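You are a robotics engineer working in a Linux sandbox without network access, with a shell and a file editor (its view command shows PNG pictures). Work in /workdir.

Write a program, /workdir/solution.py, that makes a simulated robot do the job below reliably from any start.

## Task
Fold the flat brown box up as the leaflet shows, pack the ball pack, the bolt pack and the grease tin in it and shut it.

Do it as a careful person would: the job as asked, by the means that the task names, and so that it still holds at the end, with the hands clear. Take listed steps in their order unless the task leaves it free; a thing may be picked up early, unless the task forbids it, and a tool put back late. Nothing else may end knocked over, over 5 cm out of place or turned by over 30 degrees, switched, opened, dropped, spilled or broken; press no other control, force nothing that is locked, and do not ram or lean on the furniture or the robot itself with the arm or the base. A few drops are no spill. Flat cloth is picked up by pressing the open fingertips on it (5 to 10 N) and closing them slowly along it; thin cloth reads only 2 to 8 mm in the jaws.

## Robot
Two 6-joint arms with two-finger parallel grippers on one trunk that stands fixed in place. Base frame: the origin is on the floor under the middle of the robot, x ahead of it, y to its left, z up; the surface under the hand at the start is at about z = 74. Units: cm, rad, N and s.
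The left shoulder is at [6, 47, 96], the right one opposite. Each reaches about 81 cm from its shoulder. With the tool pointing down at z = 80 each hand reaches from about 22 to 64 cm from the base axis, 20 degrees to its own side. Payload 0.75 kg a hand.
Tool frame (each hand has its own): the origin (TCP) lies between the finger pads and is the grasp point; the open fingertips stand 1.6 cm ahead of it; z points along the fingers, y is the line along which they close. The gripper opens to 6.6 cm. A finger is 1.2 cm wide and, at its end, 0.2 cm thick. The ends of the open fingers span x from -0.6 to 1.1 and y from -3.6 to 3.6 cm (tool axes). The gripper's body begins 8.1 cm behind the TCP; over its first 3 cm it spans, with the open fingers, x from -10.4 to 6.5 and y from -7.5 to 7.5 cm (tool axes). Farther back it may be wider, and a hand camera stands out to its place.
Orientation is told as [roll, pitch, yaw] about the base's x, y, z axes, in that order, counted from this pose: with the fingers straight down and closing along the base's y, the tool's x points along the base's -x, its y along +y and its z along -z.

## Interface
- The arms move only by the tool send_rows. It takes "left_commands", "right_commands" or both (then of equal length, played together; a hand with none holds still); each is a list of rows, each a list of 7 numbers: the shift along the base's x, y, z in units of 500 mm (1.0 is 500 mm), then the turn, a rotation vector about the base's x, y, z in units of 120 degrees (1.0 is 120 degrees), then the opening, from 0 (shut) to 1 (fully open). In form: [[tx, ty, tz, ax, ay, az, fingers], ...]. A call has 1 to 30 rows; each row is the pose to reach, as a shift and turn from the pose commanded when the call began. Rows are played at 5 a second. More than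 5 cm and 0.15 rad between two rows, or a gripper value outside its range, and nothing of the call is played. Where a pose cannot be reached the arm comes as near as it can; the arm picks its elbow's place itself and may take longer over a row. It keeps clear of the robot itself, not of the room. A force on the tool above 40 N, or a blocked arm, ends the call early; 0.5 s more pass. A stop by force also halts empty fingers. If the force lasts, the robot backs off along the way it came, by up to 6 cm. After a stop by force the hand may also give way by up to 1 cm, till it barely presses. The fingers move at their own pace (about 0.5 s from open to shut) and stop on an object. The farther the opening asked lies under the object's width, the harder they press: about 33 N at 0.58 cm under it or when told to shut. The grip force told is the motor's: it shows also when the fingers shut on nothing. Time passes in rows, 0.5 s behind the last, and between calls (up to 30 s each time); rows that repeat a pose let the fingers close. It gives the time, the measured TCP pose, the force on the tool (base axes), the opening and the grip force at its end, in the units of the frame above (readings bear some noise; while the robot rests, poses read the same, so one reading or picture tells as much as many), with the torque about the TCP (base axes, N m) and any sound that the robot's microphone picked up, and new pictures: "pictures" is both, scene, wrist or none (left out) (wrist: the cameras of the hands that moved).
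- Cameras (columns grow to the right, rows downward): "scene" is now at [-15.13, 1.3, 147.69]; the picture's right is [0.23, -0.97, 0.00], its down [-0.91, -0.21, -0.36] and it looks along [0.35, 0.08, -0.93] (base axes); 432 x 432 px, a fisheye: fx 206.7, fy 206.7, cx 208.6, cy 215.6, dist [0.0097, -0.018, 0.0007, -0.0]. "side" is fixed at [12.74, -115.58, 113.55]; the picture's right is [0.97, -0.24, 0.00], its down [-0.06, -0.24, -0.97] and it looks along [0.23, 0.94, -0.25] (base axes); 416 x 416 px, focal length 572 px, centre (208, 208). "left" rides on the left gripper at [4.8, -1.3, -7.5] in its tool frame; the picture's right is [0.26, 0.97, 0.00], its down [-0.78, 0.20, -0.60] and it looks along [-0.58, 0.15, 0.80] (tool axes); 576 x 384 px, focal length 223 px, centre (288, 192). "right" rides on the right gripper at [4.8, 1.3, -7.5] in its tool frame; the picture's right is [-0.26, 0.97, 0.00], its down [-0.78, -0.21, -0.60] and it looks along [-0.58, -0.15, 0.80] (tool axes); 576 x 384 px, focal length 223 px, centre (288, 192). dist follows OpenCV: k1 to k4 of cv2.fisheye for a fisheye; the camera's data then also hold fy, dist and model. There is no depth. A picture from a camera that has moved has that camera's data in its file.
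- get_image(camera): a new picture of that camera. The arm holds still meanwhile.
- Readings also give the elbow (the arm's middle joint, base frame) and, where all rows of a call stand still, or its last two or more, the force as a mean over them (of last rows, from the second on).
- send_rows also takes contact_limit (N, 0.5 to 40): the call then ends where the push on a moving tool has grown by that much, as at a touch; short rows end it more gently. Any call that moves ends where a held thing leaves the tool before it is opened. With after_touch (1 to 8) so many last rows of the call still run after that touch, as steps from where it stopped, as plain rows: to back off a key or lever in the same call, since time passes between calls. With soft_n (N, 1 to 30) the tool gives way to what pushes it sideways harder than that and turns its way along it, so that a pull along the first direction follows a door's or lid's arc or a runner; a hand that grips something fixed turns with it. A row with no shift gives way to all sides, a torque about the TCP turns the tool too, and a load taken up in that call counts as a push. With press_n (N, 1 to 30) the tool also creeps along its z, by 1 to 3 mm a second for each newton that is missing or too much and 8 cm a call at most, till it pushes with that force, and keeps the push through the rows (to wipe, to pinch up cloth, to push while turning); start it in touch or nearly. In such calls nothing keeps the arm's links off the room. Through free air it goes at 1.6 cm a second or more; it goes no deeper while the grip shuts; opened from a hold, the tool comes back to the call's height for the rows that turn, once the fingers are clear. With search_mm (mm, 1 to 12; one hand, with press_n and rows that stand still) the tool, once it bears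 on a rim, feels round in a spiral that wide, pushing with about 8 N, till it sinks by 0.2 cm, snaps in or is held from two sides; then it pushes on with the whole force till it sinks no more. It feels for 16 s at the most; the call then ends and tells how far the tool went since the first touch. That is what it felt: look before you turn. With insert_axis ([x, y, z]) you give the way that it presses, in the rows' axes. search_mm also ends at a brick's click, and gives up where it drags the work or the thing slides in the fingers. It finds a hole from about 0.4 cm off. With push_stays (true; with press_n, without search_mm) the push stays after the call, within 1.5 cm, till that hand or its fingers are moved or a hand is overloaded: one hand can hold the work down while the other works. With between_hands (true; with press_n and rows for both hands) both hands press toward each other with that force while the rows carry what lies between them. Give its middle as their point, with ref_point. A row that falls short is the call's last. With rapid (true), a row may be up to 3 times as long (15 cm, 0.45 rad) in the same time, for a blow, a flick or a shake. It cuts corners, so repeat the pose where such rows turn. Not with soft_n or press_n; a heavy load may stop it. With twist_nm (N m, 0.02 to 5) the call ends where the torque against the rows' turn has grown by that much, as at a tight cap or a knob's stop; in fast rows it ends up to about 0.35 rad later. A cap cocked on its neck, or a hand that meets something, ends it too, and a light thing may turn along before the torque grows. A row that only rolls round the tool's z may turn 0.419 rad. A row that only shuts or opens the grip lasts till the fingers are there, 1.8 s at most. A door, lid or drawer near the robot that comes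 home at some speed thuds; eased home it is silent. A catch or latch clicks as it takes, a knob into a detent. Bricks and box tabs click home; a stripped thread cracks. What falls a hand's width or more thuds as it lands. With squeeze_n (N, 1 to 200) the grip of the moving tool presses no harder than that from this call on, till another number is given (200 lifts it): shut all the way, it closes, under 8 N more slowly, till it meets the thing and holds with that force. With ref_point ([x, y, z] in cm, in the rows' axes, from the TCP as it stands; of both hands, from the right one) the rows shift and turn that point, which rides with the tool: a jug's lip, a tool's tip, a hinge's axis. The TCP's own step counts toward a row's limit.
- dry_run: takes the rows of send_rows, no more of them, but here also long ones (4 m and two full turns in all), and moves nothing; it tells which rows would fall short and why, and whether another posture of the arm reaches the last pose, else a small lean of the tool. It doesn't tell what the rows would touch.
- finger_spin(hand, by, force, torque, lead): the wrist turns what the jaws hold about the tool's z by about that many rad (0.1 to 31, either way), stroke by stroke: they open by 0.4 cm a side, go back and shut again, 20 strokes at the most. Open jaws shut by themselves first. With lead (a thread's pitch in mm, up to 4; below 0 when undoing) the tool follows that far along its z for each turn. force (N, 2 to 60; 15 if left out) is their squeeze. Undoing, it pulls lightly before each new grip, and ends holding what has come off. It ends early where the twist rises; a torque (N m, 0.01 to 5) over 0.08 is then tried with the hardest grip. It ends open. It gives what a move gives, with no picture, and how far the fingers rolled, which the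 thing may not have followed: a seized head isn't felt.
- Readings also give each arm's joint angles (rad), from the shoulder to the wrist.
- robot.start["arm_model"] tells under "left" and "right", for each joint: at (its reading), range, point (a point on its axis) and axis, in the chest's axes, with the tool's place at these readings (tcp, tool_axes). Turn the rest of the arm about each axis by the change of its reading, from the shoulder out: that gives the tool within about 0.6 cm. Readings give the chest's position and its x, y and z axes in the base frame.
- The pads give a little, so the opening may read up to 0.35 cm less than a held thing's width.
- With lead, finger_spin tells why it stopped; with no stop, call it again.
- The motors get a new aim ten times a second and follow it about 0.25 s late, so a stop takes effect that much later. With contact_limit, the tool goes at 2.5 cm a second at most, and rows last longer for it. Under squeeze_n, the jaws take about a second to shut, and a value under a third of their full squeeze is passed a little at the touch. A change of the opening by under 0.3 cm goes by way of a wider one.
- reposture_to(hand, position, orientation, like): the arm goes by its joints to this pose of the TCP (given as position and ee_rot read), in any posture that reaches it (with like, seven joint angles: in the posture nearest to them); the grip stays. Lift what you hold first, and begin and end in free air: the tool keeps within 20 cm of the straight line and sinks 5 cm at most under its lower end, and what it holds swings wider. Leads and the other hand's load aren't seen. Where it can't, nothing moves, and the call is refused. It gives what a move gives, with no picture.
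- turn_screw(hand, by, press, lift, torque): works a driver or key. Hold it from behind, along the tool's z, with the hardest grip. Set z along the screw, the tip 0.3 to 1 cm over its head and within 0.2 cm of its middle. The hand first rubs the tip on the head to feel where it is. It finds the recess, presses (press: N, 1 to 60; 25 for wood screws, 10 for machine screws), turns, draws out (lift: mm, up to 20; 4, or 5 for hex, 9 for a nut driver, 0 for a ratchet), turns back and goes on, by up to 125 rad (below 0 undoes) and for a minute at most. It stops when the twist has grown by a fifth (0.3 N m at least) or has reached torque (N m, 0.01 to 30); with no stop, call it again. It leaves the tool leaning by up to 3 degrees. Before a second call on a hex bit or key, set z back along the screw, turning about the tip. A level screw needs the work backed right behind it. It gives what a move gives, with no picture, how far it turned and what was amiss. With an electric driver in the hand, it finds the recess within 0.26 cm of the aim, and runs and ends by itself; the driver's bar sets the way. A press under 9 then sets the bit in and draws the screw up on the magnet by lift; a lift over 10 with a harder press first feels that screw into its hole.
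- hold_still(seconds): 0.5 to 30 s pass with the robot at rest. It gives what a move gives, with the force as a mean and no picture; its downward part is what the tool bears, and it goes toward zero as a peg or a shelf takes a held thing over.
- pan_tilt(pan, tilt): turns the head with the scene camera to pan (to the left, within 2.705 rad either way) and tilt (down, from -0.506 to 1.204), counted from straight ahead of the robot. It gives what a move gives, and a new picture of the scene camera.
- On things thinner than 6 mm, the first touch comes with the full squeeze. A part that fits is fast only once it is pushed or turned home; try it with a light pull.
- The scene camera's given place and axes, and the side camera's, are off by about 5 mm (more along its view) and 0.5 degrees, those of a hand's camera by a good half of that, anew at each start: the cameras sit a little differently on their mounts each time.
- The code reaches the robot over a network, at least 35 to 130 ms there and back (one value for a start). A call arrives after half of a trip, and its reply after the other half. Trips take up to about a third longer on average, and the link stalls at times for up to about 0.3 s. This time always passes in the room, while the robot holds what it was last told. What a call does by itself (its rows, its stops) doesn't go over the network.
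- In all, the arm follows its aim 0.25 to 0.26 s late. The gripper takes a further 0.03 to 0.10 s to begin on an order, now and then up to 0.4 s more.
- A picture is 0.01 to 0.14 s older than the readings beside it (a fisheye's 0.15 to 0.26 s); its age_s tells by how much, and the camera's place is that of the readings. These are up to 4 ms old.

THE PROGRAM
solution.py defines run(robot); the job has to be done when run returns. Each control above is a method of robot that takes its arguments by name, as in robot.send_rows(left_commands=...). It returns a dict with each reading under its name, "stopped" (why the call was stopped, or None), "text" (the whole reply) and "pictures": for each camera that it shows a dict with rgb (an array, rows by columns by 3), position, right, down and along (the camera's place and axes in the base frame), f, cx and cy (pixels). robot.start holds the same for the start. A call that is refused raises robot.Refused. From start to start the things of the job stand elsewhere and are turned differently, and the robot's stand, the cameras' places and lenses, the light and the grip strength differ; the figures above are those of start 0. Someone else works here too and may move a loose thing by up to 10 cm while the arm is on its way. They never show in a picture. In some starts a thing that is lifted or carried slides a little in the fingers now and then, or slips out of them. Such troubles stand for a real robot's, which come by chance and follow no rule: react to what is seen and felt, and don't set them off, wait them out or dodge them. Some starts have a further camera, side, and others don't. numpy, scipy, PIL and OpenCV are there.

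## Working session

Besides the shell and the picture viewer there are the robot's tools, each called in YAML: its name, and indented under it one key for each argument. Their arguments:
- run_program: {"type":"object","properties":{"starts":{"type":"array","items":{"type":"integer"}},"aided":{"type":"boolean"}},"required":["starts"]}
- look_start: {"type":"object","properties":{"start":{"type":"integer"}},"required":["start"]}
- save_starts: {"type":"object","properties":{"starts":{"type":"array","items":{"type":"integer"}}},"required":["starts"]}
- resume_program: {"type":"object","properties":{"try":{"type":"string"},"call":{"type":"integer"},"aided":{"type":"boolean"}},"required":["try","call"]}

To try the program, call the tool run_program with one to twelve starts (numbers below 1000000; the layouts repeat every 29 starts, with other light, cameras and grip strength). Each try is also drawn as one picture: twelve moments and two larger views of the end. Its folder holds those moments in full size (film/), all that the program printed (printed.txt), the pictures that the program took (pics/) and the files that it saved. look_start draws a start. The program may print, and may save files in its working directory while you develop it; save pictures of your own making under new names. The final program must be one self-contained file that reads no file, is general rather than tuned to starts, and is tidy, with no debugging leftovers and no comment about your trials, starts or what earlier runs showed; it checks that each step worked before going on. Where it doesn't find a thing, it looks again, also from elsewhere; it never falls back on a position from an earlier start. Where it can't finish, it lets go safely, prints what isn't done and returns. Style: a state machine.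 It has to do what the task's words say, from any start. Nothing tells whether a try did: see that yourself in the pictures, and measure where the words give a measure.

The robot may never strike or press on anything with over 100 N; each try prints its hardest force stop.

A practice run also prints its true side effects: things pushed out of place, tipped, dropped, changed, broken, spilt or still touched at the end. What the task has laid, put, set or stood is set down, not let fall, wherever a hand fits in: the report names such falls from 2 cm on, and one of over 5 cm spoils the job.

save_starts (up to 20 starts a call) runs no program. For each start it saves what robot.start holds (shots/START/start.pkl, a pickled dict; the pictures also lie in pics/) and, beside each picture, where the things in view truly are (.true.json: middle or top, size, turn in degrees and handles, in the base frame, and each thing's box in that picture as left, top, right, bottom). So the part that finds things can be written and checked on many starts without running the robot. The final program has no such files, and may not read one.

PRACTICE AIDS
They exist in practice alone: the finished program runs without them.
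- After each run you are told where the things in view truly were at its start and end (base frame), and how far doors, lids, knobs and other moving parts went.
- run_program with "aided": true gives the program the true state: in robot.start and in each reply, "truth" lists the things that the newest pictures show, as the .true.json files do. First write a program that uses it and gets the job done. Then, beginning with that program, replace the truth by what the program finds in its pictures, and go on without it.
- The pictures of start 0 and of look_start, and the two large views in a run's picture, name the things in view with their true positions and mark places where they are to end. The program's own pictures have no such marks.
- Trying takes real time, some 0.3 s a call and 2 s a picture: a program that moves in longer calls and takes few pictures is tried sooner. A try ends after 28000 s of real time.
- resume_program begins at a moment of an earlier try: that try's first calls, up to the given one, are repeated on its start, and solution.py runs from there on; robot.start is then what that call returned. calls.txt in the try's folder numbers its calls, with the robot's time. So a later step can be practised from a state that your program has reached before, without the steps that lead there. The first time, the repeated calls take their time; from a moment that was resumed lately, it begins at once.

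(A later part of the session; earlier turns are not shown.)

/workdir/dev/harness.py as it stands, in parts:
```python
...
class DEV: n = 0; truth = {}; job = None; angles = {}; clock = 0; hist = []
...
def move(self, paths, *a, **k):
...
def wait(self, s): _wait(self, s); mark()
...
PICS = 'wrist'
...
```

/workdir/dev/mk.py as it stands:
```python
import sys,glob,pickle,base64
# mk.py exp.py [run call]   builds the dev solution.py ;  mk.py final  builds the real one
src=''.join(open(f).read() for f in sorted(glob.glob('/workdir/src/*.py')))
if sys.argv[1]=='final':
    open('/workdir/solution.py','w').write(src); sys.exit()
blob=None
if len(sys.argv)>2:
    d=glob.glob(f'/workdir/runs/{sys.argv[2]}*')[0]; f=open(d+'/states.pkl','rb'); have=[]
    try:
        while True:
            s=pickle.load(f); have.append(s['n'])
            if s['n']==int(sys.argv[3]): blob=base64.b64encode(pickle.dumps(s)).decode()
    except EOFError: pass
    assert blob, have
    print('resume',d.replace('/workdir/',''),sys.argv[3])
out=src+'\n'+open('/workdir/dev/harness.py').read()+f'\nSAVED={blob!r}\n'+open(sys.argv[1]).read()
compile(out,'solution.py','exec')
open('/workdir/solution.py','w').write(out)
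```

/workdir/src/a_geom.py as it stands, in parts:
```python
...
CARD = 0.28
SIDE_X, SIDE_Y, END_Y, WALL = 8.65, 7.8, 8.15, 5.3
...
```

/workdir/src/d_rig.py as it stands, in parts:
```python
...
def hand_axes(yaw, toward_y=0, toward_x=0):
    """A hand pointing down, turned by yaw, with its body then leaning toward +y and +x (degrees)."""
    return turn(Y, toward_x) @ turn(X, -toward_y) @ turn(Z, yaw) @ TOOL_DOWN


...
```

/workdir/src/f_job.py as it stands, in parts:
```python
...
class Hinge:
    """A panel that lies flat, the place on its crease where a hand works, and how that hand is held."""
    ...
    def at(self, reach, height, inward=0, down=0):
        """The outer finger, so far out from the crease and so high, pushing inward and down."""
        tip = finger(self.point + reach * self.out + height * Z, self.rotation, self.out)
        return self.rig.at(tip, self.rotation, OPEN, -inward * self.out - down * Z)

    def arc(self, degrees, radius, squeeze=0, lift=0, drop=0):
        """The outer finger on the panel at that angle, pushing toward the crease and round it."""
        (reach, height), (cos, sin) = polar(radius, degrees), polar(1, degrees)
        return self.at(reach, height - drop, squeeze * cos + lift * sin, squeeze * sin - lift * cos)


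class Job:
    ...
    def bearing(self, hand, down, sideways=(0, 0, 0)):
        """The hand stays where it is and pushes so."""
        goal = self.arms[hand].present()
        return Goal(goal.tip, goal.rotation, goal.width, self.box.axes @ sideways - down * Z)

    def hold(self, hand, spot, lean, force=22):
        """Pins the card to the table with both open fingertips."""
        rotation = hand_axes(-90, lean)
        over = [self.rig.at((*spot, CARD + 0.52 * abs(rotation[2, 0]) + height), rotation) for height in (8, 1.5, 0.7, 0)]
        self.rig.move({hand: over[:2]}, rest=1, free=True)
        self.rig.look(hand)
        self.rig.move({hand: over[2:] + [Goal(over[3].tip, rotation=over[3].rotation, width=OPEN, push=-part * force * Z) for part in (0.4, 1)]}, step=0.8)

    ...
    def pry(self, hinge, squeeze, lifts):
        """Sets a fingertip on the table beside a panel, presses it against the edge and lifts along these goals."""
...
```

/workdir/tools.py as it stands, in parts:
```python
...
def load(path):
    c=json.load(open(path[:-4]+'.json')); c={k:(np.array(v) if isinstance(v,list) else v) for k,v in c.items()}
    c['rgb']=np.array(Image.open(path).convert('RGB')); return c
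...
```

```bash
cd /workdir; cat src/c_track.py; cat dev/ov.py dev/clear.py dev/lg.sh
```

```text
# ---------------------------------------------------------------- seeing the box

class Camera:
    """A picture with its camera's place."""

    def __init__(self, picture):
        self.picture = picture
        self.eye = vec(*picture["position"])
        self.axes = np.column_stack([picture[key] for key in ("right", "down", "along")])
        self.f = picture["f"]

    def move(self, pivot, rotation, shift):
        self.eye, self.axes = pivot + rotation @ (self.eye - pivot) + shift, rotation @ self.axes

    def project(self, points):
        """Pixel columns and rows, counted from the middle of the first pixel."""
        local, p = (points - self.eye) @ self.axes, self.picture
        if p.get("model") == "fisheye":
            radius = np.maximum(np.hypot(local[..., 0], local[..., 1]), 1e-9)
            angle = np.arctan2(radius, local[..., 2])
            scale = angle * np.polyval([*p["dist"][::-1], 1], angle ** 2) / radius
        else:
            scale = 1 / np.maximum(local[..., 2], 0.05)
        return local[..., :2] * scale[..., None] * (p["f"], p.get("fy", p["f"])) + (p["cx"] - 0.5, p["cy"] - 0.5)

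    def plan_view(self, xs, ys, height):
        """The picture as it would look from above on a level plane; rows go with x, columns with y."""
        points = np.stack(np.broadcast_arrays(xs[:, None], ys[None], height), -1)
        pixels = self.project(points).astype(np.float32)
        return cv2.remap(self.picture["rgb"], pixels[..., 0], pixels[..., 1], cv2.INTER_LINEAR)


def brownness(rgb):
    rgb = rgb.astype(np.float32) + 10
    return np.log(rgb[..., 0] / rgb[..., 2])


class View:
    """A picture's feature maps, with the state of the arms when it was taken."""

    def __init__(self, name, picture, arms):
        self.name, self.picture = name, picture
        smooth = cv2.GaussianBlur(picture["rgb"].astype(np.float32), (0, 0), 0.6)
        self.brown, self.light = brownness(smooth), np.log(smooth.mean(2) + 10)
        self.covered = np.zeros(self.brown.shape, np.uint8)
        self.blockers = np.vstack([arm.spheres() for hand, arm in arms.items() if hand != name])
        if name in arms:
            arm = self.arm = arms[name]
            self.q, self.width = arm.q, arm.width
            self.cover_fingers()

    def cover_fingers(self):
        camera = Camera(self.picture)
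        point, rotation = self.arm.forward(self.q)[:2]
        for s in (-1, 1):
            corners = vec(*[(x, s * (self.width / 2 + y), z) for x, y, z in FINGER])
            hull = cv2.convexHull(np.clip(camera.project(point + corners @ rotation.T), -3000, 3000).astype(np.int32))
            cv2.fillConvexPoly(self.covered, hull, 1)
        self.covered = cv2.dilate(self.covered, np.ones((15, 15), np.uint8))

    def profiles(self, image, pixels, normals, offsets, order=1, outside=np.nan):
        at = pixels[:, None] + offsets[None, :, None] * normals[:, None]
        return map_coordinates(image, [at[..., 1], at[..., 0]], order=order, cval=outside)

    def steps(self, image, pixels, normals, reach):
        """How much the image falls across each normal, at offsets within the reach; NaN where it is covered."""
        offsets = np.arange(-reach - 1.5, reach + 1.6, 0.5)
        values = self.profiles(image, pixels, normals, offsets)
        values[self.profiles(self.covered, pixels, normals, offsets, 0, 1) > 0] = np.nan
        return values[:, :-6] - values[:, 6:], offsets[3:-3]


FINGER = [(x, y, z) for z, xs, ys in ((1.55, (-0.15, 0.9), (0, 0.15)), (-3.0, (-2.2, 2.2), (0.3, 2.35)),
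                                      (-4.7, (-2.9, 2.9), (0.4, 2.7))) for x in xs for y in ys]
FINGER_EDGES = [((0.88, 0, 1.55), (-0.12, 0, 1.55)), ((-0.12, 0, 1.55), (-0.72, 0.1, 0.05)),
                ((0.88, 0.1, 1.55), (1.18, 0.83, 0.05))]


def peaks(strength, offsets):
    """The place and height of each profile's highest peak."""
    strength = np.nan_to_num(strength)
    best, height = strength.argmax(1), strength.max(1)
    near = np.abs(np.arange(len(offsets)) - best[:, None]) < 5
    weight = np.clip(strength - 0.5 * height[:, None], 0, None) * near
    inside = (best > 0) & (best < len(offsets) - 1)
    return (weight * offsets).sum(1) / np.maximum(weight.sum(1), 1e-9), height * inside


class Tracker:
    """Kalman filter over the box's place and creases and the errors of the arms and cameras."""

    PLACE, ANGLES, SCENE, JITTER = slice(0, 3), slice(3, 17), slice(17, 23), slice(47, 53)
    JOINTS = {"left": slice(23, 29), "right": slice(35, 41)}
    STRETCH = {"left": slice(29, 32), "right": slice(41, 44)}
    MOUNT = {"left": slice(32, 35), "right": slice(44, 47)}

    def __init__(self, arms):
        self.arms = arms
        self.x = np.zeros(53)
        arm = [0.02, 0.015, 0.015, 0.05, 0.04, 0.04] + [0.15, 0.15, 0.4] + [0.3] * 3
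        self.cov = np.diag(np.square([2, 2, 0.1] + [0.002] * 14 + [0.5] * 3 + [0.01] * 3 + 2 * arm + [0.1] * 6))

    @property
    def origin(self):
        return vec(self.x[0], self.x[1], TABLE)

    @property
    def axes(self):
        return spin(Z, self.x[2])

    def angle(self, crease):
        return np.degrees(self.x[3 + CREASES.index(crease)])

    def poses(self):
        return panel_poses(self.x[self.PLACE], self.x[self.ANGLES])

    def reset(self, index, value, spread):
        self.x[index] = value
        self.cov[index, :] = self.cov[:, index] = 0
        self.cov[index, index] = spread ** 2

    def expect(self, crease, degrees, spread):
        self.reset(3 + CREASES.index(crease), np.radians(degrees), np.radians(spread))

    def loosen(self, shift, degrees):
        """The box may have moved by about that much."""
        self.cov[self.PLACE, self.PLACE] += np.diag(np.square([shift, shift, np.radians(degrees)]))

    def camera(self, view):
        """The view's camera at its true place, and the twist (about the origin) that each state gives it."""
        camera, x = Camera(view.picture), self.x
        twists = np.zeros((len(x), 6))

        def free(part, pivot):
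            camera.move(pivot, matrix(x[part][3:]), x[part][:3])
            twists[part] = np.block([[np.eye(3), np.zeros((3, 3))], [np.cross(pivot, np.eye(3)), np.eye(3)]])

        if view.name == "scene":
            free(self.SCENE, camera.eye)
            return camera, twists
        hand = view.name
        read, read_axes = view.arm.forward(view.q)[:2]
        true, axes, jacobian, joints = view.arm.forward(view.q + x[self.JOINTS[hand]])
        camera.move(read, axes @ read_axes.T, true - read + axes @ (x[self.STRETCH[hand]] + x[self.MOUNT[hand]]))
        twists[self.JOINTS[hand]] = np.c_[np.cross(joints, jacobian[3:].T), jacobian[3:].T]
        twists[self.STRETCH[hand], :3] = twists[self.MOUNT[hand], :3] = axes.T
        free(self.JITTER, true)
        return camera, twists

    def edges(self, view, camera, poses):
        """The card's edges that the camera can see: points, panels, pixels, outward normals, and whether card lies behind."""
        rotations, shifts = poses[0][EDGE_PANELS], poses[1][EDGE_PANELS]
        points = np.einsum("nij,nj->ni", rotations, EDGE_POINTS) + shifts
        outward, face = np.einsum("nij,nj->ni", rotations, EDGE_NORMALS), rotations[:, :, 2]
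        distance = np.linalg.norm(points - camera.eye, axis=1, keepdims=True)
        sight = (points - camera.eye) / distance
        across = unit(np.cross(np.cross(face, outward), sight))
        across *= np.sign((across * outward).sum(1, keepdims=True))
        seen = np.abs((face * sight).sum(1)) > 0.12
        seen &= first_card(poses, camera.eye, points - 0.05 * outward) > 1 - 0.5 / distance[:, 0]
        points = points + face * np.sign((across * face).sum(1, keepdims=True)) * CARD / 2
        beyond = first_card(poses, camera.eye, points + across * np.maximum(3 * distance / camera.f, 0.3))
        seen &= beyond > 1 + 1.0 / distance[:, 0]
        balls = view.blockers[:, :3] - camera.eye
        along = np.clip(sight @ balls.T, 0, distance)
        seen &= ((balls ** 2).sum(1) - 2 * along * (sight @ balls.T) + along ** 2 > view.blockers[:, 3] ** 2).all(1)
        pixels = camera.project(points)
        seen &= ((pixels > 2) & (pixels < vec(*view.brown.shape[::-1]) - 3)).all(1)
        tangent = camera.project(points + 0.05 * np.cross(face, outward)) - pixels
        normals = unit(tangent[:, ::-1] * (1, -1))
        normals *= np.sign((normals * (camera.project(points + 0.05 * across) - pixels)).sum(1, keepdims=True))
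        return points[seen], EDGE_PANELS[seen], pixels[seen], normals[seen], np.isfinite(beyond[seen])

    def sensitivity(self, camera, twists, poses, points, panels, normals):
        """Pixels that each edge point moves along its normal, per unit of each state."""
        pixels = camera.project(points)
        slope = np.stack([((camera.project(points + 0.01 * e) - pixels) * normals).sum(1) / 0.01 for e in np.eye(3)], 1)
        twists = -twists
        twists[0, :3], twists[1, :3], twists[2] = X, Y, np.r_[np.cross(self.origin, Z), Z]
        for k, name in enumerate(CREASES, 1):
            axis, point = poses[0][k] @ PANELS[name][2], poses[0][k] @ vec(*PANELS[name][1], 0) + poses[1][k]
            twists[2 + k] = np.r_[np.cross(point, axis), axis]
        rates = np.c_[slope, np.cross(points, slope)] @ twists.T
        rates[:, self.ANGLES] *= CARRIES[panels]
        return rates, np.linalg.norm(slope, axis=1)

    def update(self, view):
        """Fits the model to the card's outline. Returns the share of the expected outline that was found, and its count."""
        for k, spread in zip(range(47, 53), [0.1] * 3 + [0.005] * 3):
            self.reset(k, 0, spread)
        prior, precision = self.x.copy(), np.linalg.inv(self.cov)
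        cov, share, count = self.cov, 0.0, 0
        for shrink in (1, 0.7, 0.45, 0.3, 0.18, 0.1, 0, 0):
            (camera, twists), poses = self.camera(view), self.poses()
            points, panels, pixels, normals, on_card = self.edges(view, camera, poses)
            points, panels, pixels, normals = (a[~on_card] for a in (points, panels, pixels, normals))
            if len(points) < 10:
                break
            rates, scale = self.sensitivity(camera, twists, poses, points, panels, normals)
            reach = np.clip(3 * shrink * np.sqrt(((rates @ self.cov) * rates).sum(1)), 2 + 0.2 * scale, 45)
            steps, offsets = view.steps(view.brown, pixels, normals, np.ceil(reach.max()))
            shown = np.isfinite(steps[:, len(offsets) // 2])
            miss, height = peaks(steps * np.clip(1.5 - np.abs(offsets) / reach[:, None], 0, 1), offsets)
            found = shown & (height > 0.12)
            noise = np.hypot(0.5, 0.12 * scale)
            tolerance = np.maximum(noise, reach / 4)
            state = self.x
            for _ in range(5):
                residual = miss - rates @ (state - self.x)
                weight = found / (1 + (residual / tolerance) ** 2) ** 2 / (2 * np.hypot(noise, shrink * reach / 4)) ** 2
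                cov = np.linalg.inv(precision + rates.T @ (weight[:, None] * rates))
                state = prior + cov @ rates.T @ (weight * (miss + rates @ (self.x - prior)))
            self.x = state
            count = int((found & (np.abs(residual) < 2 * noise)).sum())
            share = count / max(shown.sum(), 1)
        if share < 0.5 or count < 20:
            self.x = prior
        else:
            self.cov = (cov + cov.T) / 2
        for hand, arm in self.arms.items():
            arm.offsets, arm.stretch = self.x[self.JOINTS[hand]].copy(), self.x[self.STRETCH[hand]].copy()
        return share, count

    def find_mount(self, view):
        """Finds how a hand's camera sits on its mount from where the open fingertips show."""
        point, rotation = view.arm.forward(view.q)[:2]
        ends = vec(*[[(x, s * (view.width / 2 + y), z) for x, y, z in edge] for s in (-1, 1) for edge in FINGER_EDGES])
        parts = np.linspace(0.2, 0.8, 7)[:, None, None]
        points = (ends[:, 0] + parts * (ends[:, 1] - ends[:, 0])).reshape(-1, 3)
        tangents = np.tile(ends[:, 1] - ends[:, 0], (len(parts), 1))
        middles = np.c_[np.full(len(points), 0.3), np.sign(points[:, 1]) * (view.width / 2 + 0.4), np.zeros(len(points))]
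        camera, shift = Camera(view.picture), np.zeros(3)

        def pixels(local):
            return camera.project(point + (local - shift) @ rotation.T)

        for reach in (14, 8, 4, 3):
            at = pixels(points)
            normals = unit((pixels(points + 0.05 * tangents) - at)[:, ::-1] * (1, -1))
            normals *= np.sign((normals * (at - pixels(middles))).sum(1, keepdims=True))
            offsets = np.arange(-reach - 1, reach + 1.1, 0.5)
            values = np.exp(view.profiles(view.light, at, normals, offsets))
            miss, height = peaks(values[:, 4:] - values[:, :-4], offsets[2:-2])
            rates = np.stack([((pixels(points - 0.01 * e) - at) * normals).sum(1) / 0.01 for e in np.eye(3)], 1)
            step = np.zeros(3)
            for _ in range(5):
                weight = (height > 15) / (1 + ((miss - rates @ step) / (reach / 3)) ** 2)
                step = np.linalg.solve(rates.T @ (weight[:, None] * rates) + 10 * np.eye(3), rates.T @ (weight * miss) - 10 * shift)
            shift = shift + step
        if np.mean((height > 15) & (np.abs(miss) < 1.5)) < 0.6:
            return False
        for k, value in enumerate(shift):
            self.reset(self.MOUNT[view.name].start + k, value, 0.05)
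        return True

    def find_blank(self, view):
        """Searches the table for the flat blank. Returns how well it matches, from 0 to 1."""
        cell, span = 0.5, 36
        xs, ys = np.arange(25 - span, 60 + span, cell), np.arange(-35 - span, 20 + span, cell)
        plan = self.camera(view)[0].plan_view(xs, ys, TABLE + CARD)
        brown = brownness(plan)
        table = (xs[:, None] > 25) & (xs[:, None] < 65) & (np.abs(ys + 10) < 40) & (plan.max(2) > 70)
        low, high = np.percentile(brown[table], (25, 88))
        evidence = np.clip((brown - (low + high) / 2) / (high - low + 1e-6) * 4, -1, 1) * (plan.max(2) > 70) * (xs[:, None] > 23)
        best = (-1, None)
        for yaw in np.radians(np.arange(-180, 180, 4)):
            shape = np.zeros((int(2 * span / cell) + 1,) * 2, np.float32)
            for outline in OUTLINES:
                corners = ((outline @ spin(Z, yaw).T)[:, 1::-1] + span) / cell
                cv2.fillConvexPoly(shape, np.round(corners).astype(np.int32), 1)
            shape = 2 * shape - cv2.dilate(shape, np.ones((9, 9), np.uint8))
            _, score, _, (column, row) = cv2.minMaxLoc(cv2.matchTemplate(evidence.astype(np.float32), shape, cv2.TM_CCORR))
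            score /= np.abs(shape).sum()
            if score > best[0]:
                best = (score, (xs[row] + span, ys[column] + span, yaw))
        self.x[self.PLACE] = best[1]
        self.loosen(1.0, 3)
        return best[0]


# ov.py RUN cols width name[:l,t,r,b][@call] ...  pictures with the model drawn in -> v/o.png
import sys,glob,pickle,json
from PIL import Image,ImageDraw
exec(''.join(open(f).read() for f in sorted(glob.glob('/workdir/src/[a-e]*.py'))))
def states(d):
    out={}; f=open(d+'/states.pkl','rb')
    try:
        while True: s=pickle.load(f); out[s['n']]=s
    except EOFError: return out
S0=pickle.load(open('/workdir/shots/10/start.pkl','rb'))
def rebuild(s):
    arms={h:Arm(h,S0) for h in HANDS}
    for h,dd in s['arms'].items(): arms[h].__dict__.update(pickle.loads(pickle.dumps({k:v for k,v in dd.items() if k not in('goal','command')})))
    tr=Tracker(arms); tr.__dict__.update(pickle.loads(pickle.dumps(s['box']))); return arms,tr
def picture(p):
    j=json.load(open(p[:-4]+'.json')); j['rgb']=np.array(Image.open(p).convert('RGB')); return j
def rundir(r): return glob.glob(f'/workdir/runs/{r}*')[0]
def pics(d):
    """call number -> picture files"""
    return sorted(glob.glob(d+'/pics/*.png'))
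if __name__=='__main__':
    d=rundir(sys.argv[1]); cols=int(sys.argv[2]); w=int(sys.argv[3]); ST=states(d); ims=[]
    for a in sys.argv[4:]:
        a,*at=a.split('@'); n,*c=a.split(':'); p=sorted(glob.glob(f'{d}/pics/{n}*.png'))[0]; pic=picture(p); cam=p[:-4].split('_')[-1]
        crop=tuple(map(int,c[0].split(','))) if c else (0,0,*pic['rgb'].shape[1::-1]); k=w/(crop[2]-crop[0])
        im=Image.fromarray((255*(pic['rgb']/255.)**0.75).astype(np.uint8)).crop(crop).resize((w,int(k*(crop[3]-crop[1]))),Image.LANCZOS); D=ImageDraw.Draw(im)
        if at:
            arms,tr=rebuild(ST[int(at[0])]); v=View(cam,pic,arms); C=tr.camera(v)[0]
            _,_,px,_,oc=tr.edges(v,C,tr.poses())
            for q,o in zip((px+0.5-crop[:2])*k,oc): D.ellipse([q[0]-1,q[1]-1,q[0]+1,q[1]+1],fill=(0,255,255) if o else (0,255,0))
            for h,arm in arms.items():
                t,R=arm.true_tip()
                for s in(-1,1):
                    q=(C.project(np.array([t+R@vec(x,s*arm.width/2,0) for x in(-.5,.5)]))+0.5-crop[:2])*k; D.line(q.ravel().tolist(),fill=(255,0,0))
        if cam in HANDS: im=im.rotate(180)
        ImageDraw.Draw(im).text((3,3),p.split('/')[-1][:-4],fill=(255,255,0)); ims.append(im)
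    rows=[ims[i:i+cols] for i in range(0,len(ims),cols)]
    W=Image.new('RGB',(cols*w,sum(max(i.size[1] for i in r) for r in rows))); y=0
    for r in rows:
        for k,i in enumerate(r): W.paste(i,(k*w,y))
        y+=max(i.size[1] for i in r)
    W.save('/workdir/v/o.png')
# offline pose checks: reach, wrist, clearance between the hands, to the plate and table
import pickle,glob
from scipy.spatial import cKDTree
exec(''.join(open(f).read() for f in sorted(glob.glob('/workdir/src/[a-d]*.py'))))
S=pickle.load(open('/workdir/shots/10/start.pkl','rb')); ARMS={h:Arm(h,S) for h in HANDS}
def grid(x,y,h,d=0.6):
    g=np.meshgrid(*[np.linspace(a,b,max(2,int((b-a)/d)+1)) for a,b in (x,y,h)]); return np.stack([g[0].ravel(),g[1].ravel(),1.55-g[2].ravel()],1)
def cloud(w):
    P=[grid((-2.5,2.5),(-7.6,7.6),(8.7,11.2)),grid((4,6.2),(-2.5,2.5),(8.6,10.8)),grid((-11.5,-3),(-2.3,2.3),(11.5,15.5)),grid((-3,3),(-3,3),(11,24))]
    for h in np.arange(0,8.7,0.4):
        t=min(h/6.2,1); 
        for s in (-1,1):
            P.append(grid((-0.15-2.7*t,0.9+1.95*t),sorted((s*(w/2+0.4*t),s*(w/2+0.2+2.5*t))),(h,h),0.4))
    return np.vstack(P)
def world(g): return g.tip+(cloud(g.width)-TIP)@g.rotation.T
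def check(tag,place,**goals):
    o=tag; C={}
    for h,(tip,R,*w) in goals.items():
        g=Goal(vec(*place,TABLE)+tip,R,w[0] if w else OPEN); a=ARMS[h]; q=vec(0.9,0.6,1.2,0,1.2,0.9)
        for k in range(1,11):
            s=Goal(a.forward(vec(0.9,0.6,1.2,0,1.2,0.9))[0],TOOL_DOWN,OPEN).toward(g,k/10); q=a.inverse(s.tip-s.rotation@TIP,s.rotation,q)
        at,_,_,J=a.forward(q); C[h]=P=world(g)
        plate=np.min(np.hypot(np.maximum(P[:,0]-18,0),np.maximum(P[:,2]-83.3,0)))
        o+=f" |{h[0]} reach{np.linalg.norm(J[4]-J[0]):.0f} err{np.linalg.norm(at-g.tip+R@TIP):.1f} q{np.round(np.degrees(q[3:])).astype(int)} plate{plate:.1f} low{np.sort(P[np.linalg.norm(P-g.tip,axis=1)>8,2])[0]-TABLE:.1f}"
    if len(C)==2: o+=f" | gap {cKDTree(C['left']).query(C['right'])[0].min():.1f}"
    print(o)
if __name__=='__main__':
    H=hand_axes
    for yl in (-90,90):
      for yr in (-90,90):
        check(f'far pry {yl} {yr}',(38.5,-5),left=(vec(-1,6,0),H(yl,30)),right=(vec(11,-4,0),H(yr,-20)))
        check(f'far over {yl} {yr}',(38.5,-5),left=(vec(-1,6,0),H(yl,30)),right=(vec(2,-4,0.6),H(yr,-20)))
    check('near pry',(39.3,-5),left=(vec(1,6,0),H(-90,30)),right=(vec(-11.2,-4,0),H(90,-20,-3)))
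    check('near pry',(39.3,-5),left=(vec(1,6,0),H(-90,30)),right=(vec(-11.2,-4,0),H(-90,-20,-3)))
#!/bin/bash
# lg.sh RUN [from-line]
cat /workdir/runs/$1*/log.txt | sed -z 's/\n      est/  est/g' | sed -E 's/ T\[([^]]*) 74\.[12]\]/ T[\1]/; s/ w6\.(5[5-9]|6[0-9])//g' | tail -n +${2:-1} | cut -c1-260
```

View /workdir/start0/pics/000_scene.png

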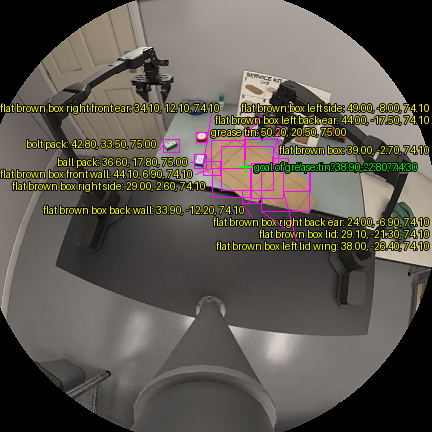

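```bash
cd /workdir; ls runs/019_start2 runs/019_start2/film runs/019_start2/pics | head -120; ls shots; ls v
```

```text
runs/019_start2:
calls.txt
film
film.png
log.txt
pics
printed.txt
solution.py
states.pkl

runs/019_start2/film:
00_12s.png
01_23s.png
02_29s.png
03_53s.png
04_64s.png
05_88s.png
06_93s.png
07_107s.png
08_121s.png
09_138s.png
10_146s.png
11_147s.png

runs/019_start2/pics:
011_right.json
011_right.png
013_left.json
013_left.png
018_right.json
018_right.png
019_left.json
019_left.png
019_right.json
019_right.png
023_right.json
023_right.png
024_left.json
024_left.png
024_right.json
024_right.png
026_left.json
026_left.png
026_right.json
026_right.png
029_right.json
029_right.png
031_right.json
031_right.png
034_left.json
034_left.png
039_right.json
039_right.png
040_left.json
040_left.png
040_right.json
040_right.png
044_right.json
044_right.png
045_left.json
045_left.png
045_right.json
045_right.png
047_left.json
047_left.png
047_right.json
047_right.png
050_right.json
050_right.png
052_right.json
052_right.png
053_scene.json
053_scene.png
055_left.json
055_left.png
059_right.json
059_right.png
060_right.json
060_right.png
061_right.json
061_right.png
063_right.json
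063_right.png
065_right.json
065_right.png
066_right.json
066_right.png
068_right.json
068_right.png
069_right.json
069_right.png
074_right.json
074_right.png
077_left.json
077_left.png
079_left.json
079_left.png
080_left.json
080_left.png
081_left.json
081_left.png
084_left.json
084_left.png
085_left.json
085_left.png
086_left.json
086_left.png
088_left.json
088_left.png
089_scene.json
089_scene.png
0
1
10
11
12
13
14
15
16
17
18
19
2
3
4
5
6
7
8
9
id_left.npy
id_right.npy
l2.png
o.png
r0.png
r001.png
r002.png
r003.png
r005.png
r006.png
r007.png
r009.png
scenes.png
```

View /workdir/runs/019_start2/film.png

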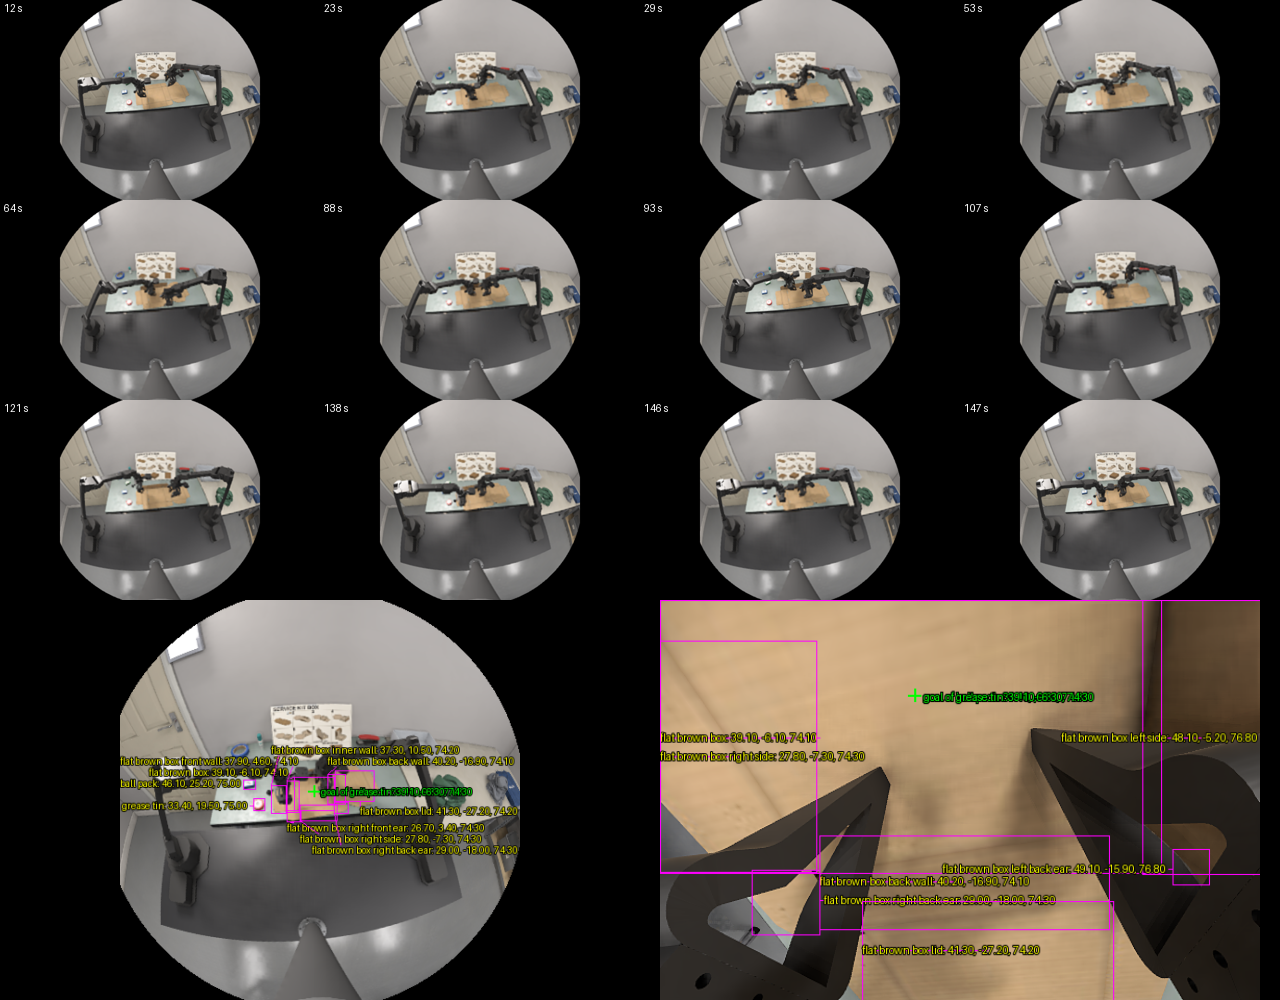

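```bash
cd /workdir; dev/lg.sh 019 | head -100; cat runs/019_start2/printed.txt | head -40
```

```text
9 t=14 |l [-2.72 -0.05 1.79] d[-0.22 0.25 -0.27] e1.0 F[-3 6 2]
10 see left 0.97/98 est[40.1 -5.2] 5.3 T[40.1 -5.7] 6
11 t=16 |l [-2.61 -0.48 0.50] d[-0.11 -0.11 -0.06] e0.7 F[-0 -1 23]
12 t=17 |r [11.40 -5.16 8.45] d[-0.07 -0.16 -0.13] e0.4 F[-9 -5 0]
13 t=19 |r [11.32 -5.11 1.68] d[0.04 -0.11 -0.10] e0.7 F[0 -1 2]
14 see right 0.85/57 est[40.0 -5.2] 5.7 T[40.1 -5.7] 6
15 t=23 |r [10.20 -5.14 2.63] d[0.00 -0.05 -0.19] e0.8 F[20 3 -2] |l [-2.62 -0.53 0.52] d[-0.16 -0.14 -0.04] e1.0 F[-7 0 22]  est[40.0 -5.2] 5.7 T[40.1 -5.8] 5 FS=-0/22
16 t=24 |r [11.54 -5.12 3.54] d[0.07 -0.12 -0.04] e0.3 F[-10 -5 1] |l [-2.62 -0.52 0.51] d[-0.16 -0.14 -0.05] e1.1 F[1 -2 24]
17 t=25 |r [11.34 -5.00 1.88] d[0.07 0.00 0.10] e0.1 F[1 1 2]
18 see right 0.84/57 est[40.0 -5.3] 5.5 T[40.1 -5.8] 5 FS=-0/5
19 t=29 |r [9.47 -5.13 3.53] d[0.26 -0.26 0.00] e0.6 F[15 4 -3] |l [-2.57 -0.41 0.52] d[-0.19 -0.13 -0.04] e1.0 F[-6 2 20]  est[40.0 -5.3] 5.5 T[40.0 -5.8] 5 FS=-0/38
20 t=32 |r [2.31 -5.04 3.80] d[-0.15 -0.04 -0.08] e0.4 F[10 4 2] |l [-2.57 -0.42 0.51] d[-0.19 -0.13 -0.05] e1.0 F[1 -0 25]  est[40.0 -5.3] 5.5 T[40.0 -5.8] 5 FS=-0/136 FFE=-0/-2 FBE=-0/-2
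22 t=50 |r [7.39 -5.05 8.54] d[0.02 -0.05 -0.04] e0.3 F[2 1 -4]  est[40.0 -5.3] 5.5 T[40.0 -5.8] 5 FS=-0/81
23 t=51 |l [-2.57 -0.55 8.57] d[-0.19 -0.27 0.01] e0.8 F[-0 -1 -4]
24 see right 0.96/92 est[40.0 -5.3] 5.1 T[40.0 -5.8] 5 FS=81/81
25 t=53 |l [2.46 0.25 1.73] d[-0.04 0.55 -0.34] e0.6 F[-5 6 2]
26 see left 0.92/78 est[40.0 -5.2] 5.0 T[40.0 -5.8] 5 FS=82/81
27 t=55 |l [2.48 -0.33 0.52] d[-0.04 0.02 -0.04] e1.1 F[-1 1 23]
28 t=57 |r [-11.58 -4.86 8.49] d[-0.10 0.14 -0.02] e0.2 F[4 3 -2]
29 t=59 |r [-11.30 -5.04 1.79] d[-0.03 -0.04 0.08] e0.1 F[-3 -3 1]
30 see right 0.76/76 est[39.9 -5.5] 4.4 T[40.0 -5.9] 5 FS=82/81
31 t=63 |r [-10.08 -5.01 2.24] d[-0.03 -0.14 -0.51] e1.1 F[-14 -3 -5] |l [2.67 -0.05 0.50] d[0.06 0.05 -0.05] e1.1 F[5 4 23] w6.48  est[39.9 -5.5] 4.4 T[40.2 -5.8] 6 FS=82/81 NS=0/17
32 t=64 |r [-11.55 -4.90 3.42] d[-0.07 0.10 -0.09] e0.5 F[3 4 -3] |l [2.78 -0.04 0.54] d[0.17 0.06 -0.01] e1.1 F[0 -1 21]
33 t=66 |r [-11.37 -4.98 1.64] d[-0.10 0.02 -0.07] e0.5 F[-3 -3 2]
34 see right 0.74/73 est[40.1 -5.6] 5.2 T[40.3 -5.8] 6 FS=82/81
35 t=70 |r [-8.33 -5.02 3.58] d[1.06 -0.29 0.12] e1.5 F[-1 -1 -4] |l [2.59 0.03 0.54] d[0.18 0.06 -0.02] e1.1 F[1 5 22] w6.53  est[40.1 -5.6] 5.2 T[40.3 -5.8] 6 FS=82/81 NS=0/2
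36 t=72 |r [-1.73 -5.77 3.66] d[0.73 -0.77 -0.16] e1.2 F[-5 -2 2] |l [2.63 0.01 0.52] d[0.22 0.04 -0.03] e1.1 F[2 -1 24]  est[40.1 -5.6] 5.2 T[40.3 -5.8] 6 FS=82/81 NS=0/2
38 t=90 |r [-7.37 -4.97 8.42] d[0.00 0.03 -0.09] e0.4 F[-0 -1 -3]  est[40.1 -5.6] 5.2 T[40.3 -5.8] 6 FS=82/81 NS=0/2
39 t=92 |l [2.54 -0.10 8.41] d[0.13 -0.07 -0.14] e0.2 F[1 0 -3]
40 see right 0.98/104 est[40.1 -5.6] 5.5 T[40.3 -5.9] 6 FS=81/81 NS=2/2
41 see scene 0.99/218 est[40.3 -5.4] 5.7 T[40.3 -5.9] 6 FS=82/81 NS=3/2
42 t=94 |l [-0.01 2.01 2.10] d[-0.01 0.01 0.04] e0.2 F[-1 1 2]
43 see left 0.94/95 est[40.3 -5.4] 5.8 T[40.3 -5.9] 6 FS=82/81 NS=2/2
44 t=96 |l [-0.04 1.99 0.51] d[-0.03 0.02 -0.06] e0.4 F[-1 -2 19]
45 t=98 |r [12.63 -11.92 8.03] d[0.03 -0.32 -0.08] e0.6 F[-8 -3 1] w0.00
46 t=101 |r [10.57 -10.79 2.60] d[2.07 -2.79 0.50] e2.8 F[-2 -9 4] w6.53  est[40.3 -5.4] 5.8 T[40.1 -5.9 74.3] 5 tilt1 FS=82/112 NS=2/2 FBE=-1/15 BW=-0/-5 lid=-0/4
47 t=104 |r [10.43 -7.68 2.39] d[2.33 -3.28 0.28] e2.9 F[12 -4 0] w1.43  est[40.3 -5.4] 5.8 T[40.4 -5.5] 8 FS=82/101 NS=2/2 FBE=-1/9
48 t=107 |r [8.66 -11.76 8.06] d[0.16 -0.26 -0.04] e0.1 F[0 0 -4] w4.97  est[40.3 -5.4] 5.8 T[39.6 -6.2] 3 FS=82/81 NS=2/2 FBE=-1/2
49 see right 0.32/25 est[40.3 -5.4] 5.8 T[39.6 -6.2] 3 FS=81/81 NS=2/2 FBE=2/2
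50 t=109 |r [-12.66 -11.39 8.24] d[-0.06 0.21 0.14] e0.4 F[4 2 -1] w0.00
51 t=112 |r [-8.54 -7.88 2.18] d[-0.04 0.12 0.07] e0.5 F[-3 -3 2]  est[40.3 -5.4] 5.8 T[39.6 -6.2] 3 FS=81/81 NS=2/2 FBE=2/2
52 t=114 |r [-8.07 -4.30 2.24] d[0.03 0.10 0.13] e0.1 F[-4 -3 1] w1.46  est[40.3 -5.4] 5.8 T[39.6 -6.2] 3 FS=81/81 NS=2/2 FBE=2/2
53 t=118 |r [-8.47 -11.39 8.19] d[0.03 0.11 0.08] e0.3 F[1 -0 -3] w5.03  est[40.3 -5.4] 5.8 T[39.6 -6.2] 3 FS=81/81 NS=2/2 FBE=2/2
54 see right 0.18/17 est[40.3 -5.4] 5.8 T[39.6 -6.2] 3 FS=81/81 NS=2/2 FBE=2/2
55 t=120 |l [-0.24 1.79 8.55] d[-0.23 -0.18 -0.01] e0.2 F[-0 -1 -2]
56 t=121 |l [0.12 11.77 10.17] d[0.12 -0.23 0.17] e0.7 F[4 -6 -1]
57 t=123 |r [-0.12 -3.26 1.78] d[-0.12 0.04 -0.09] e0.3 F[0 0 2]
58 see right 0.13/6 est[40.3 -5.4] 5.8 T[39.6 -6.2] 3 FS=81/81 NS=2/2 FBE=2/2
59 t=125 |r [0.02 -3.37 0.39] d[0.02 -0.07 0.02] e0.4 F[-4 -0 20]
60 t=126 |l [12.63 11.79 8.02] d[0.03 0.19 -0.09] e0.6 F[-8 8 -0] w0.00
61 t=129 |l [10.98 10.03 2.49] d[2.48 2.03 0.39] e2.4 F[-2 12 5] w6.53  est[40.3 -5.4] 5.8 T[39.6 -6.2 74.3] 3 tilt1 FS=81/106 NS=2/2 FFE=-1/17 FBE=2/2 FW=1/-4 WT=-0/2
62 t=132 |l [9.17 4.83 2.78] d[1.07 0.43 0.67] e1.3 F[10 -8 -1] w1.45  est[40.3 -5.4] 5.8 T[39.8 -6.5] 2 FS=81/109 NS=2/2 FFE=-1/8 FBE=2/2
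63 t=135 |l [8.87 11.77 8.09] d[0.37 0.27 -0.02] e0.7 F[-0 0 -3] w4.97  est[40.3 -5.4] 5.8 T[39.1 -6.1] 6 FS=81/81 NS=2/2 FFE=-1/4 FBE=2/2
64 see left 0.07/6 est[40.3 -5.4] 5.8 T[39.1 -6.1] 6 FS=81/81 NS=2/2 FFE=4/4
65 t=138 |l [-12.83 11.36 8.25] d[-0.23 -0.24 0.14] e0.7 F[2 -5 -2] w0.03
66 t=140 |l [-8.65 8.18 2.15] d[-0.15 0.18 0.04] e0.3 F[-2 5 1]  est[40.3 -5.4] 5.8 T[39.1 -6.1] 6 FS=81/81 NS=2/2 FFE=4/4
67 t=143 |l [-8.31 4.39 2.15] d[-0.21 -0.01 0.04] e0.3 F[-3 5 1] w1.46  est[40.3 -5.4] 5.8 T[39.1 -6.1] 6 FS=81/81 NS=2/2 FFE=4/4
68 t=146 |l [-8.67 11.50 8.09] d[-0.17 -0.00 -0.02] e0.3 F[0 -0 -4] w4.99  est[40.3 -5.4] 5.8 T[39.1 -6.1] 6 FS=81/81 NS=2/2 FFE=4/4
69 see left 0.21/20 est[40.3 -5.4] 5.8 T[39.1 -6.1] 6 FS=81/81 NS=2/2 FFE=4/4
70 see scene 0.50/95 est[40.3 -5.4] 5.8 T[39.1 -6.1] 6 FS=81/81 NS=2/2 FFE=4/4
END 70 t=146 est[40.3 -5.4] 5.8 T[39.1 -6.1] 6 FS=81/81 NS=2/2 FFE=4/4
```

```bash
cd /workdir; for d in runs/016_* runs/017* runs/018* runs/019*; do echo $d $(stat -c '%y' $d/solution.py | cut -c12-19) $(stat -c '%y' $d/printed.txt| cut -c12-19) $(ls -t $d/pics/* | tail -1 | xargs stat -c '%y' | cut -c12-19) $(ls -t $d/pics/* | head -1 | xargs stat -c '%y' | cut -c12-19); done; nproc; python3 - <<'E'
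import pickle,json,glob
s=pickle.load(open('shots/2/start.pkl','rb'))
for h in ('left','right'):
    m=s['arm_model'][h]
    js=m['joints'] if isinstance(m,dict) and 'joints' in m else m
    print(h,[j['range'] for j in js] if isinstance(js,list) else js.keys())
f=sorted(glob.glob('shots/2/pics/*scene*.true.json'))[0]
t=json.load(open(f))
for x in (t if isinstance(t,list) else t.get('things',t)): print({k:v for k,v in x.items() if k not in('box','boxes')})
E
```

```text
runs/016_start10 20:12:49 20:12:50 00:00:00 00:00:00
runs/016_start13 20:12:44 20:12:46 00:00:00 00:00:00
runs/016_start2 20:12:48 20:12:50 00:00:00 00:00:00
runs/017_start2 20:15:23 20:15:25 00:00:00 00:00:00
runs/018_start2 20:18:24 20:18:25 00:00:00 00:00:00
runs/019_start2 20:24:32 20:24:34 00:00:00 00:00:00
2
left dict_keys(['at', 'range', 'point', 'axis', 'slides', 'tcp', 'tool_axes'])
right dict_keys(['at', 'range', 'point', 'axis', 'slides', 'tcp', 'tool_axes'])
{'name': 'flat brown box', 'centre': [40.1, -5.7, 74.1], 'size': [17.3, 16.3, 0.3], 'yaw': -174.0, 'tilt': 0, 'foot_top_z': [74.0, 74.3]}
{'name': 'ball pack', 'centre': [46.1, 25.2, 75.0], 'size': [5.4, 3.8, 2.0], 'yaw': -84.0, 'tilt': 0, 'foot_top_z': [74.0, 76.0]}
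{'name': 'flat brown box inside', 'top': [40.1, -5.9, 74.3], 'size': [14.6, 12.6], 'yaw': -174.0}
{'name': 'bolt pack', 'centre': [58.5, 23.0, 75.0], 'size': [5.6, 3.4, 2.0], 'yaw': -61.0, 'tilt': 0, 'foot_top_z': [74.0, 76.0]}
{'name': 'grease tin', 'centre': [33.4, 19.5, 75.0], 'size': [5.4, 5.4, 2.1], 'yaw': -3.0, 'tilt': 0, 'foot_top_z': [74.0, 76.1]}
{'name': 'flat brown box right side', 'centre': [28.9, -6.8, 74.1], 'moves': 'turns', 'axis': [-0.1, 1.0, 0.0], 'pivot': [31.5, -6.6, 74.1], 'now': -0.0, 'shut_open': [90.0, 0.0]}
{'name': 'flat brown box right front ear', 'centre': [27.8, 3.9, 74.1], 'handles': [[28.0, 6.2, 74.1]], 'moves': 'turns', 'axis': [1.0, 0.1, 0.0], 'pivot': [28.0, 1.0, 74.1], 'now': -0.0, 'shut_open': [90.0, 0.0]}
{'name': 'flat brown box right back ear', 'centre': [29.9, -17.5, 74.1], 'handles': [[30.6, -19.7, 74.1]], 'moves': 'turns', 'axis': [-1.0, -0.1, 0.0], 'pivot': [29.6, -14.6, 74.1], 'now': 0.0, 'shut_open': [90.0, 0.0]}
{'name': 'flat brown box front wall', 'centre': [39.1, 5.1, 74.1], 'moves': 'turns', 'axis': [1.0, 0.1, 0.0], 'pivot': [39.3, 2.4, 74.1], 'now': -0.0, 'shut_open': [90.0, 0.0]}
{'name': 'flat brown box back wall', 'centre': [41.2, -16.5, 74.1], 'moves': 'turns', 'axis': [-1.0, -0.1, 0.0], 'pivot': [40.9, -13.8, 74.1], 'now': -0.0, 'shut_open': [90.0, 0.0]}
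{'name': 'flat brown box wall top', 'centre': [38.8, 8.1, 74.1], 'moves': 'turns', 'axis': [1.0, 0.1, 0.0], 'pivot': [38.8, 7.7, 74.1], 'now': -0.0, 'shut_open': [90.0, 0.0]}
{'name': 'flat brown box inner wall', 'centre': [38.5, 11.0, 74.1], 'handles': [[38.3, 12.8, 74.1]], 'moves': 'turns', 'axis': [1.0, 0.1, 0.0], 'pivot': [38.7, 8.4, 74.1], 'now': -0.0, 'shut_open': [90.0, 0.0]}
{'name': 'flat brown box right lid wing', 'centre': [32.1, -28.1, 74.1], 'handles': [[30.5, -29.5, 74.1]], 'moves': 'turns', 'axis': [-0.1, 1.0, 0.0], 'pivot': [34.1, -27.5, 74.1], 'now': 0.0, 'shut_open': [90.0, 0.0]}
{'name': 'flat brown box left side', 'centre': [51.4, -4.6, 74.1], 'moves': 'turns', 'axis': [0.1, -1.0, 0.0], 'pivot': [48.7, -4.8, 74.1], 'now': -0.0, 'shut_open': [90.0, 0.0]}
{'name': 'flat brown box lid', 'centre': [42.2, -26.7, 74.1], 'moves': 'turns', 'axis': [-1.0, -0.1, 0.0], 'pivot': [41.5, -19.1, 74.1], 'now': 0.0, 'shut_open': [90.0, 0.0]}
{'name': 'flat brown box left front ear', 'centre': [50.3, 6.1, 74.1], 'handles': [[49.0, 8.3, 74.1]], 'moves': 'turns', 'axis': [1.0, 0.1, 0.0], 'pivot': [50.7, 3.2, 74.1], 'now': -0.0, 'shut_open': [90.0, 0.0]}
```

```bash
cd /workdir; python3 - <<'E'
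import pickle
s=pickle.load(open('shots/2/start.pkl','rb'))
for h in ('left','right'): print(h,s['arm_model'][h]['range'])
E
cat > dev/e11.py <<'E'
def experiment(j):
    g=j.rig
    j.hold('left',(2.5,-0.3),33)
    h=Hinge(g,'right',(-SIDE_X,-5),-X,WALL,hand_axes(-90,-12,-7))
    g.move({'right':[h.at(WALL+0.8,8)]})
    for k in range(4):
        j.pry(h,13,[h.arc(d,WALL,sq,2+d/7,drop) for d,sq,drop in ((4,13,0),(10,13,0),(18,13,0),(28,12,0.1),(40,8,0.3),(48,3,0.8))])
        if DEV.angles['near side']>30: break
        g.move({'right':[h.at(WALL+0.8,4)],'left':[j.bearing('left',22)]},step=1.5)
    r=WALL-1.1
    g.move({'right':[h.arc(d,r,0,d/22,-CARD) for d in (90,110)],'left':[j.bearing('left',22)]},step=1.2,rest=1,pictures=PICS)
    for t in (1,20,40,60):
        for k in range(int(np.ceil(t/30))): g.wait(min(t,30) if t!=40 else 20)
        g.move({'right':[h.arc(90,r,drop=-CARD),h.arc(50,r,drop=-CARD)]},step=1.5,rest=3,pictures=PICS)
        g.move({'right':[h.arc(d,r,0,d/22,-CARD) for d in (90,110)]},step=1.2,rest=1,pictures=PICS)
E
python3 dev/mk.py dev/e11.py 019 24
```

```text
left [[-3.05433, 3.05433], [-1.81514, 1.22173], [0.0, 0.0], [0.03491, 3.10669], [-3.05433, 3.05433], [-1.8326, 2.19911], [-3.05433, 3.05433]]
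right [[-3.05433, 3.05433], [-1.81514, 1.22173], [0.0, 0.0], [0.03491, 3.10669], [-3.05433, 3.05433], [-1.8326, 2.19911], [-3.05433, 3.05433]]
resume runs/019_start2 24
```

resume_program:
  try: "runs/019_start2"
  call: 24
  aided: true

```text
start 2: the program ran to its end; ended at 205 s after 22 calls; force stops 0; side effects: kit box is still touched; picture: runs/020_start2/film.png
truly, at the start (base frame, cm): flat brown box middle [40.1, -5.7, 74.1], turned -174.0 degrees; ball pack middle [46.1, 25.2, 75.0], turned -84.0 degrees; flat brown box inside top [40.1, -5.9, 74.3], turned -174.0 degrees; bolt pack middle [58.5, 23.0, 75.0], turned -61.0 degrees; grease tin middle [33.4, 19.5, 75.0], turned -3.0 degrees; flat brown box right side middle [28.9, -6.8, 74.1], turned to -0.0 degrees (shut 90.0, open 0.0); flat brown box right front ear middle [27.8, 3.9, 74.1], turned to -0.0 degrees (shut 90.0, open 0.0); flat brown box right back ear middle [29.9, -17.5, 74.1], turned to 0.0 degrees (shut 90.0, open 0.0); flat brown box front wall middle [39.1, 5.1, 74.1], turned to -0.0 degrees (shut 90.0, open 0.0); flat brown box back wall middle [41.2, -16.5, 74.1], turned to -0.0 degrees (shut 90.0, open 0.0); flat brown box wall top middle [38.8, 8.1, 74.1], turned to -0.0 degrees (shut 90.0, open 0.0); flat brown box inner wall middle [38.5, 11.0, 74.1], turned to -0.0 degrees (shut 90.0, open 0.0); flat brown box right lid wing middle [32.1, -28.1, 74.1], turned to 0.0 degrees (shut 90.0, open 0.0); flat brown box left side middle [51.4, -4.6, 74.1], turned to -0.0 degrees (shut 90.0, open 0.0); flat brown box lid middle [42.2, -26.7, 74.1], turned to 0.0 degrees (shut 90.0, open 0.0); flat brown box left front ear middle [50.3, 6.1, 74.1],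 turned to -0.0 degrees (shut 90.0, open 0.0)
truly, at the end (base frame, cm): flat brown box middle [40.2, -5.8, 74.1], turned -174.0 degrees; ball pack middle [46.1, 25.2, 75.0], turned -84.0 degrees; flat brown box inside top [40.2, -6.0, 74.3], turned -174.0 degrees; bolt pack middle [58.5, 23.0, 75.0], turned -61.0 degrees; grease tin middle [33.4, 19.5, 75.0], turned -3.0 degrees; flat brown box left side middle [49.3, -4.9, 76.8], turned to 80.7 degrees (shut 90.0, open 0.0); flat brown box back wall middle [41.3, -16.6, 74.1], turned to 0.1 degrees (shut 90.0, open 0.0); flat brown box right back ear middle [30.1, -17.6, 74.6], turned to 0.1 degrees (shut 90.0, open 0.0); flat brown box front wall middle [39.2, 5.0, 74.2], turned to 0.0 degrees (shut 90.0, open 0.0); flat brown box right side middle [29.0, -6.9, 74.6], turned to 9.4 degrees (shut 90.0, open 0.0); flat brown box left front ear middle [48.3, 5.8, 76.8], turned to -0.9 degrees (shut 90.0, open 0.0); flat brown box left back ear middle [50.3, -15.6, 76.8], turned to -0.9 degrees (shut 90.0, open 0.0); flat brown box wall top middle [38.9, 7.9, 74.2], turned to -0.0 degrees (shut 90.0, open 0.0); flat brown box lid middle [42.3, -26.9, 74.2], turned to -0.1 degrees (shut 90.0, open 0.0); flat brown box inner wall middle [38.6, 10.9, 74.2], turned to -0.0 degrees (shut 90.0, open 0.0); flat brown box right front ear middle [28.0, 3.8, 74.6], turned to 0.0 degrees (shut 90.0, open 0.0)
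truly, parts that move: flat brown box right side turns from 90 (shut) to 0 (open) degrees: -0 at the start, -0 to 30.4 on the way, 9.4 at the end; flat brown box right front ear turns from 90 (shut) to 0 (open) degrees: -0 at the start, -0 to -0 on the way, 0 at the end; flat brown box right back ear turns from 90 (shut) to 0 (open) degrees: 0 at the start, 0 to 0.2 on the way, 0.1 at the end; flat brown box front wall turns from 90 (shut) to 0 (open) degrees: -0 at the start, -0 to -0 on the way, 0 at the end; flat brown box back wall turns from 90 (shut) to 0 (open) degrees: -0 at the start, -0 to 0.1 on the way, 0.1 at the end; flat brown box wall top turns from 90 (shut) to 0 (open) degrees: -0 at the start, -0 to -0 on the way, -0 at the end; flat brown box inner wall turns from 90 (shut) to 0 (open) degrees: -0 at the start, -0 to -0 on the way, -0 at the end; flat brown box right lid wing turns from 90 (shut) to 0 (open) degrees: 0 at the start, 0 to 0 on the way, 0 at the end
```

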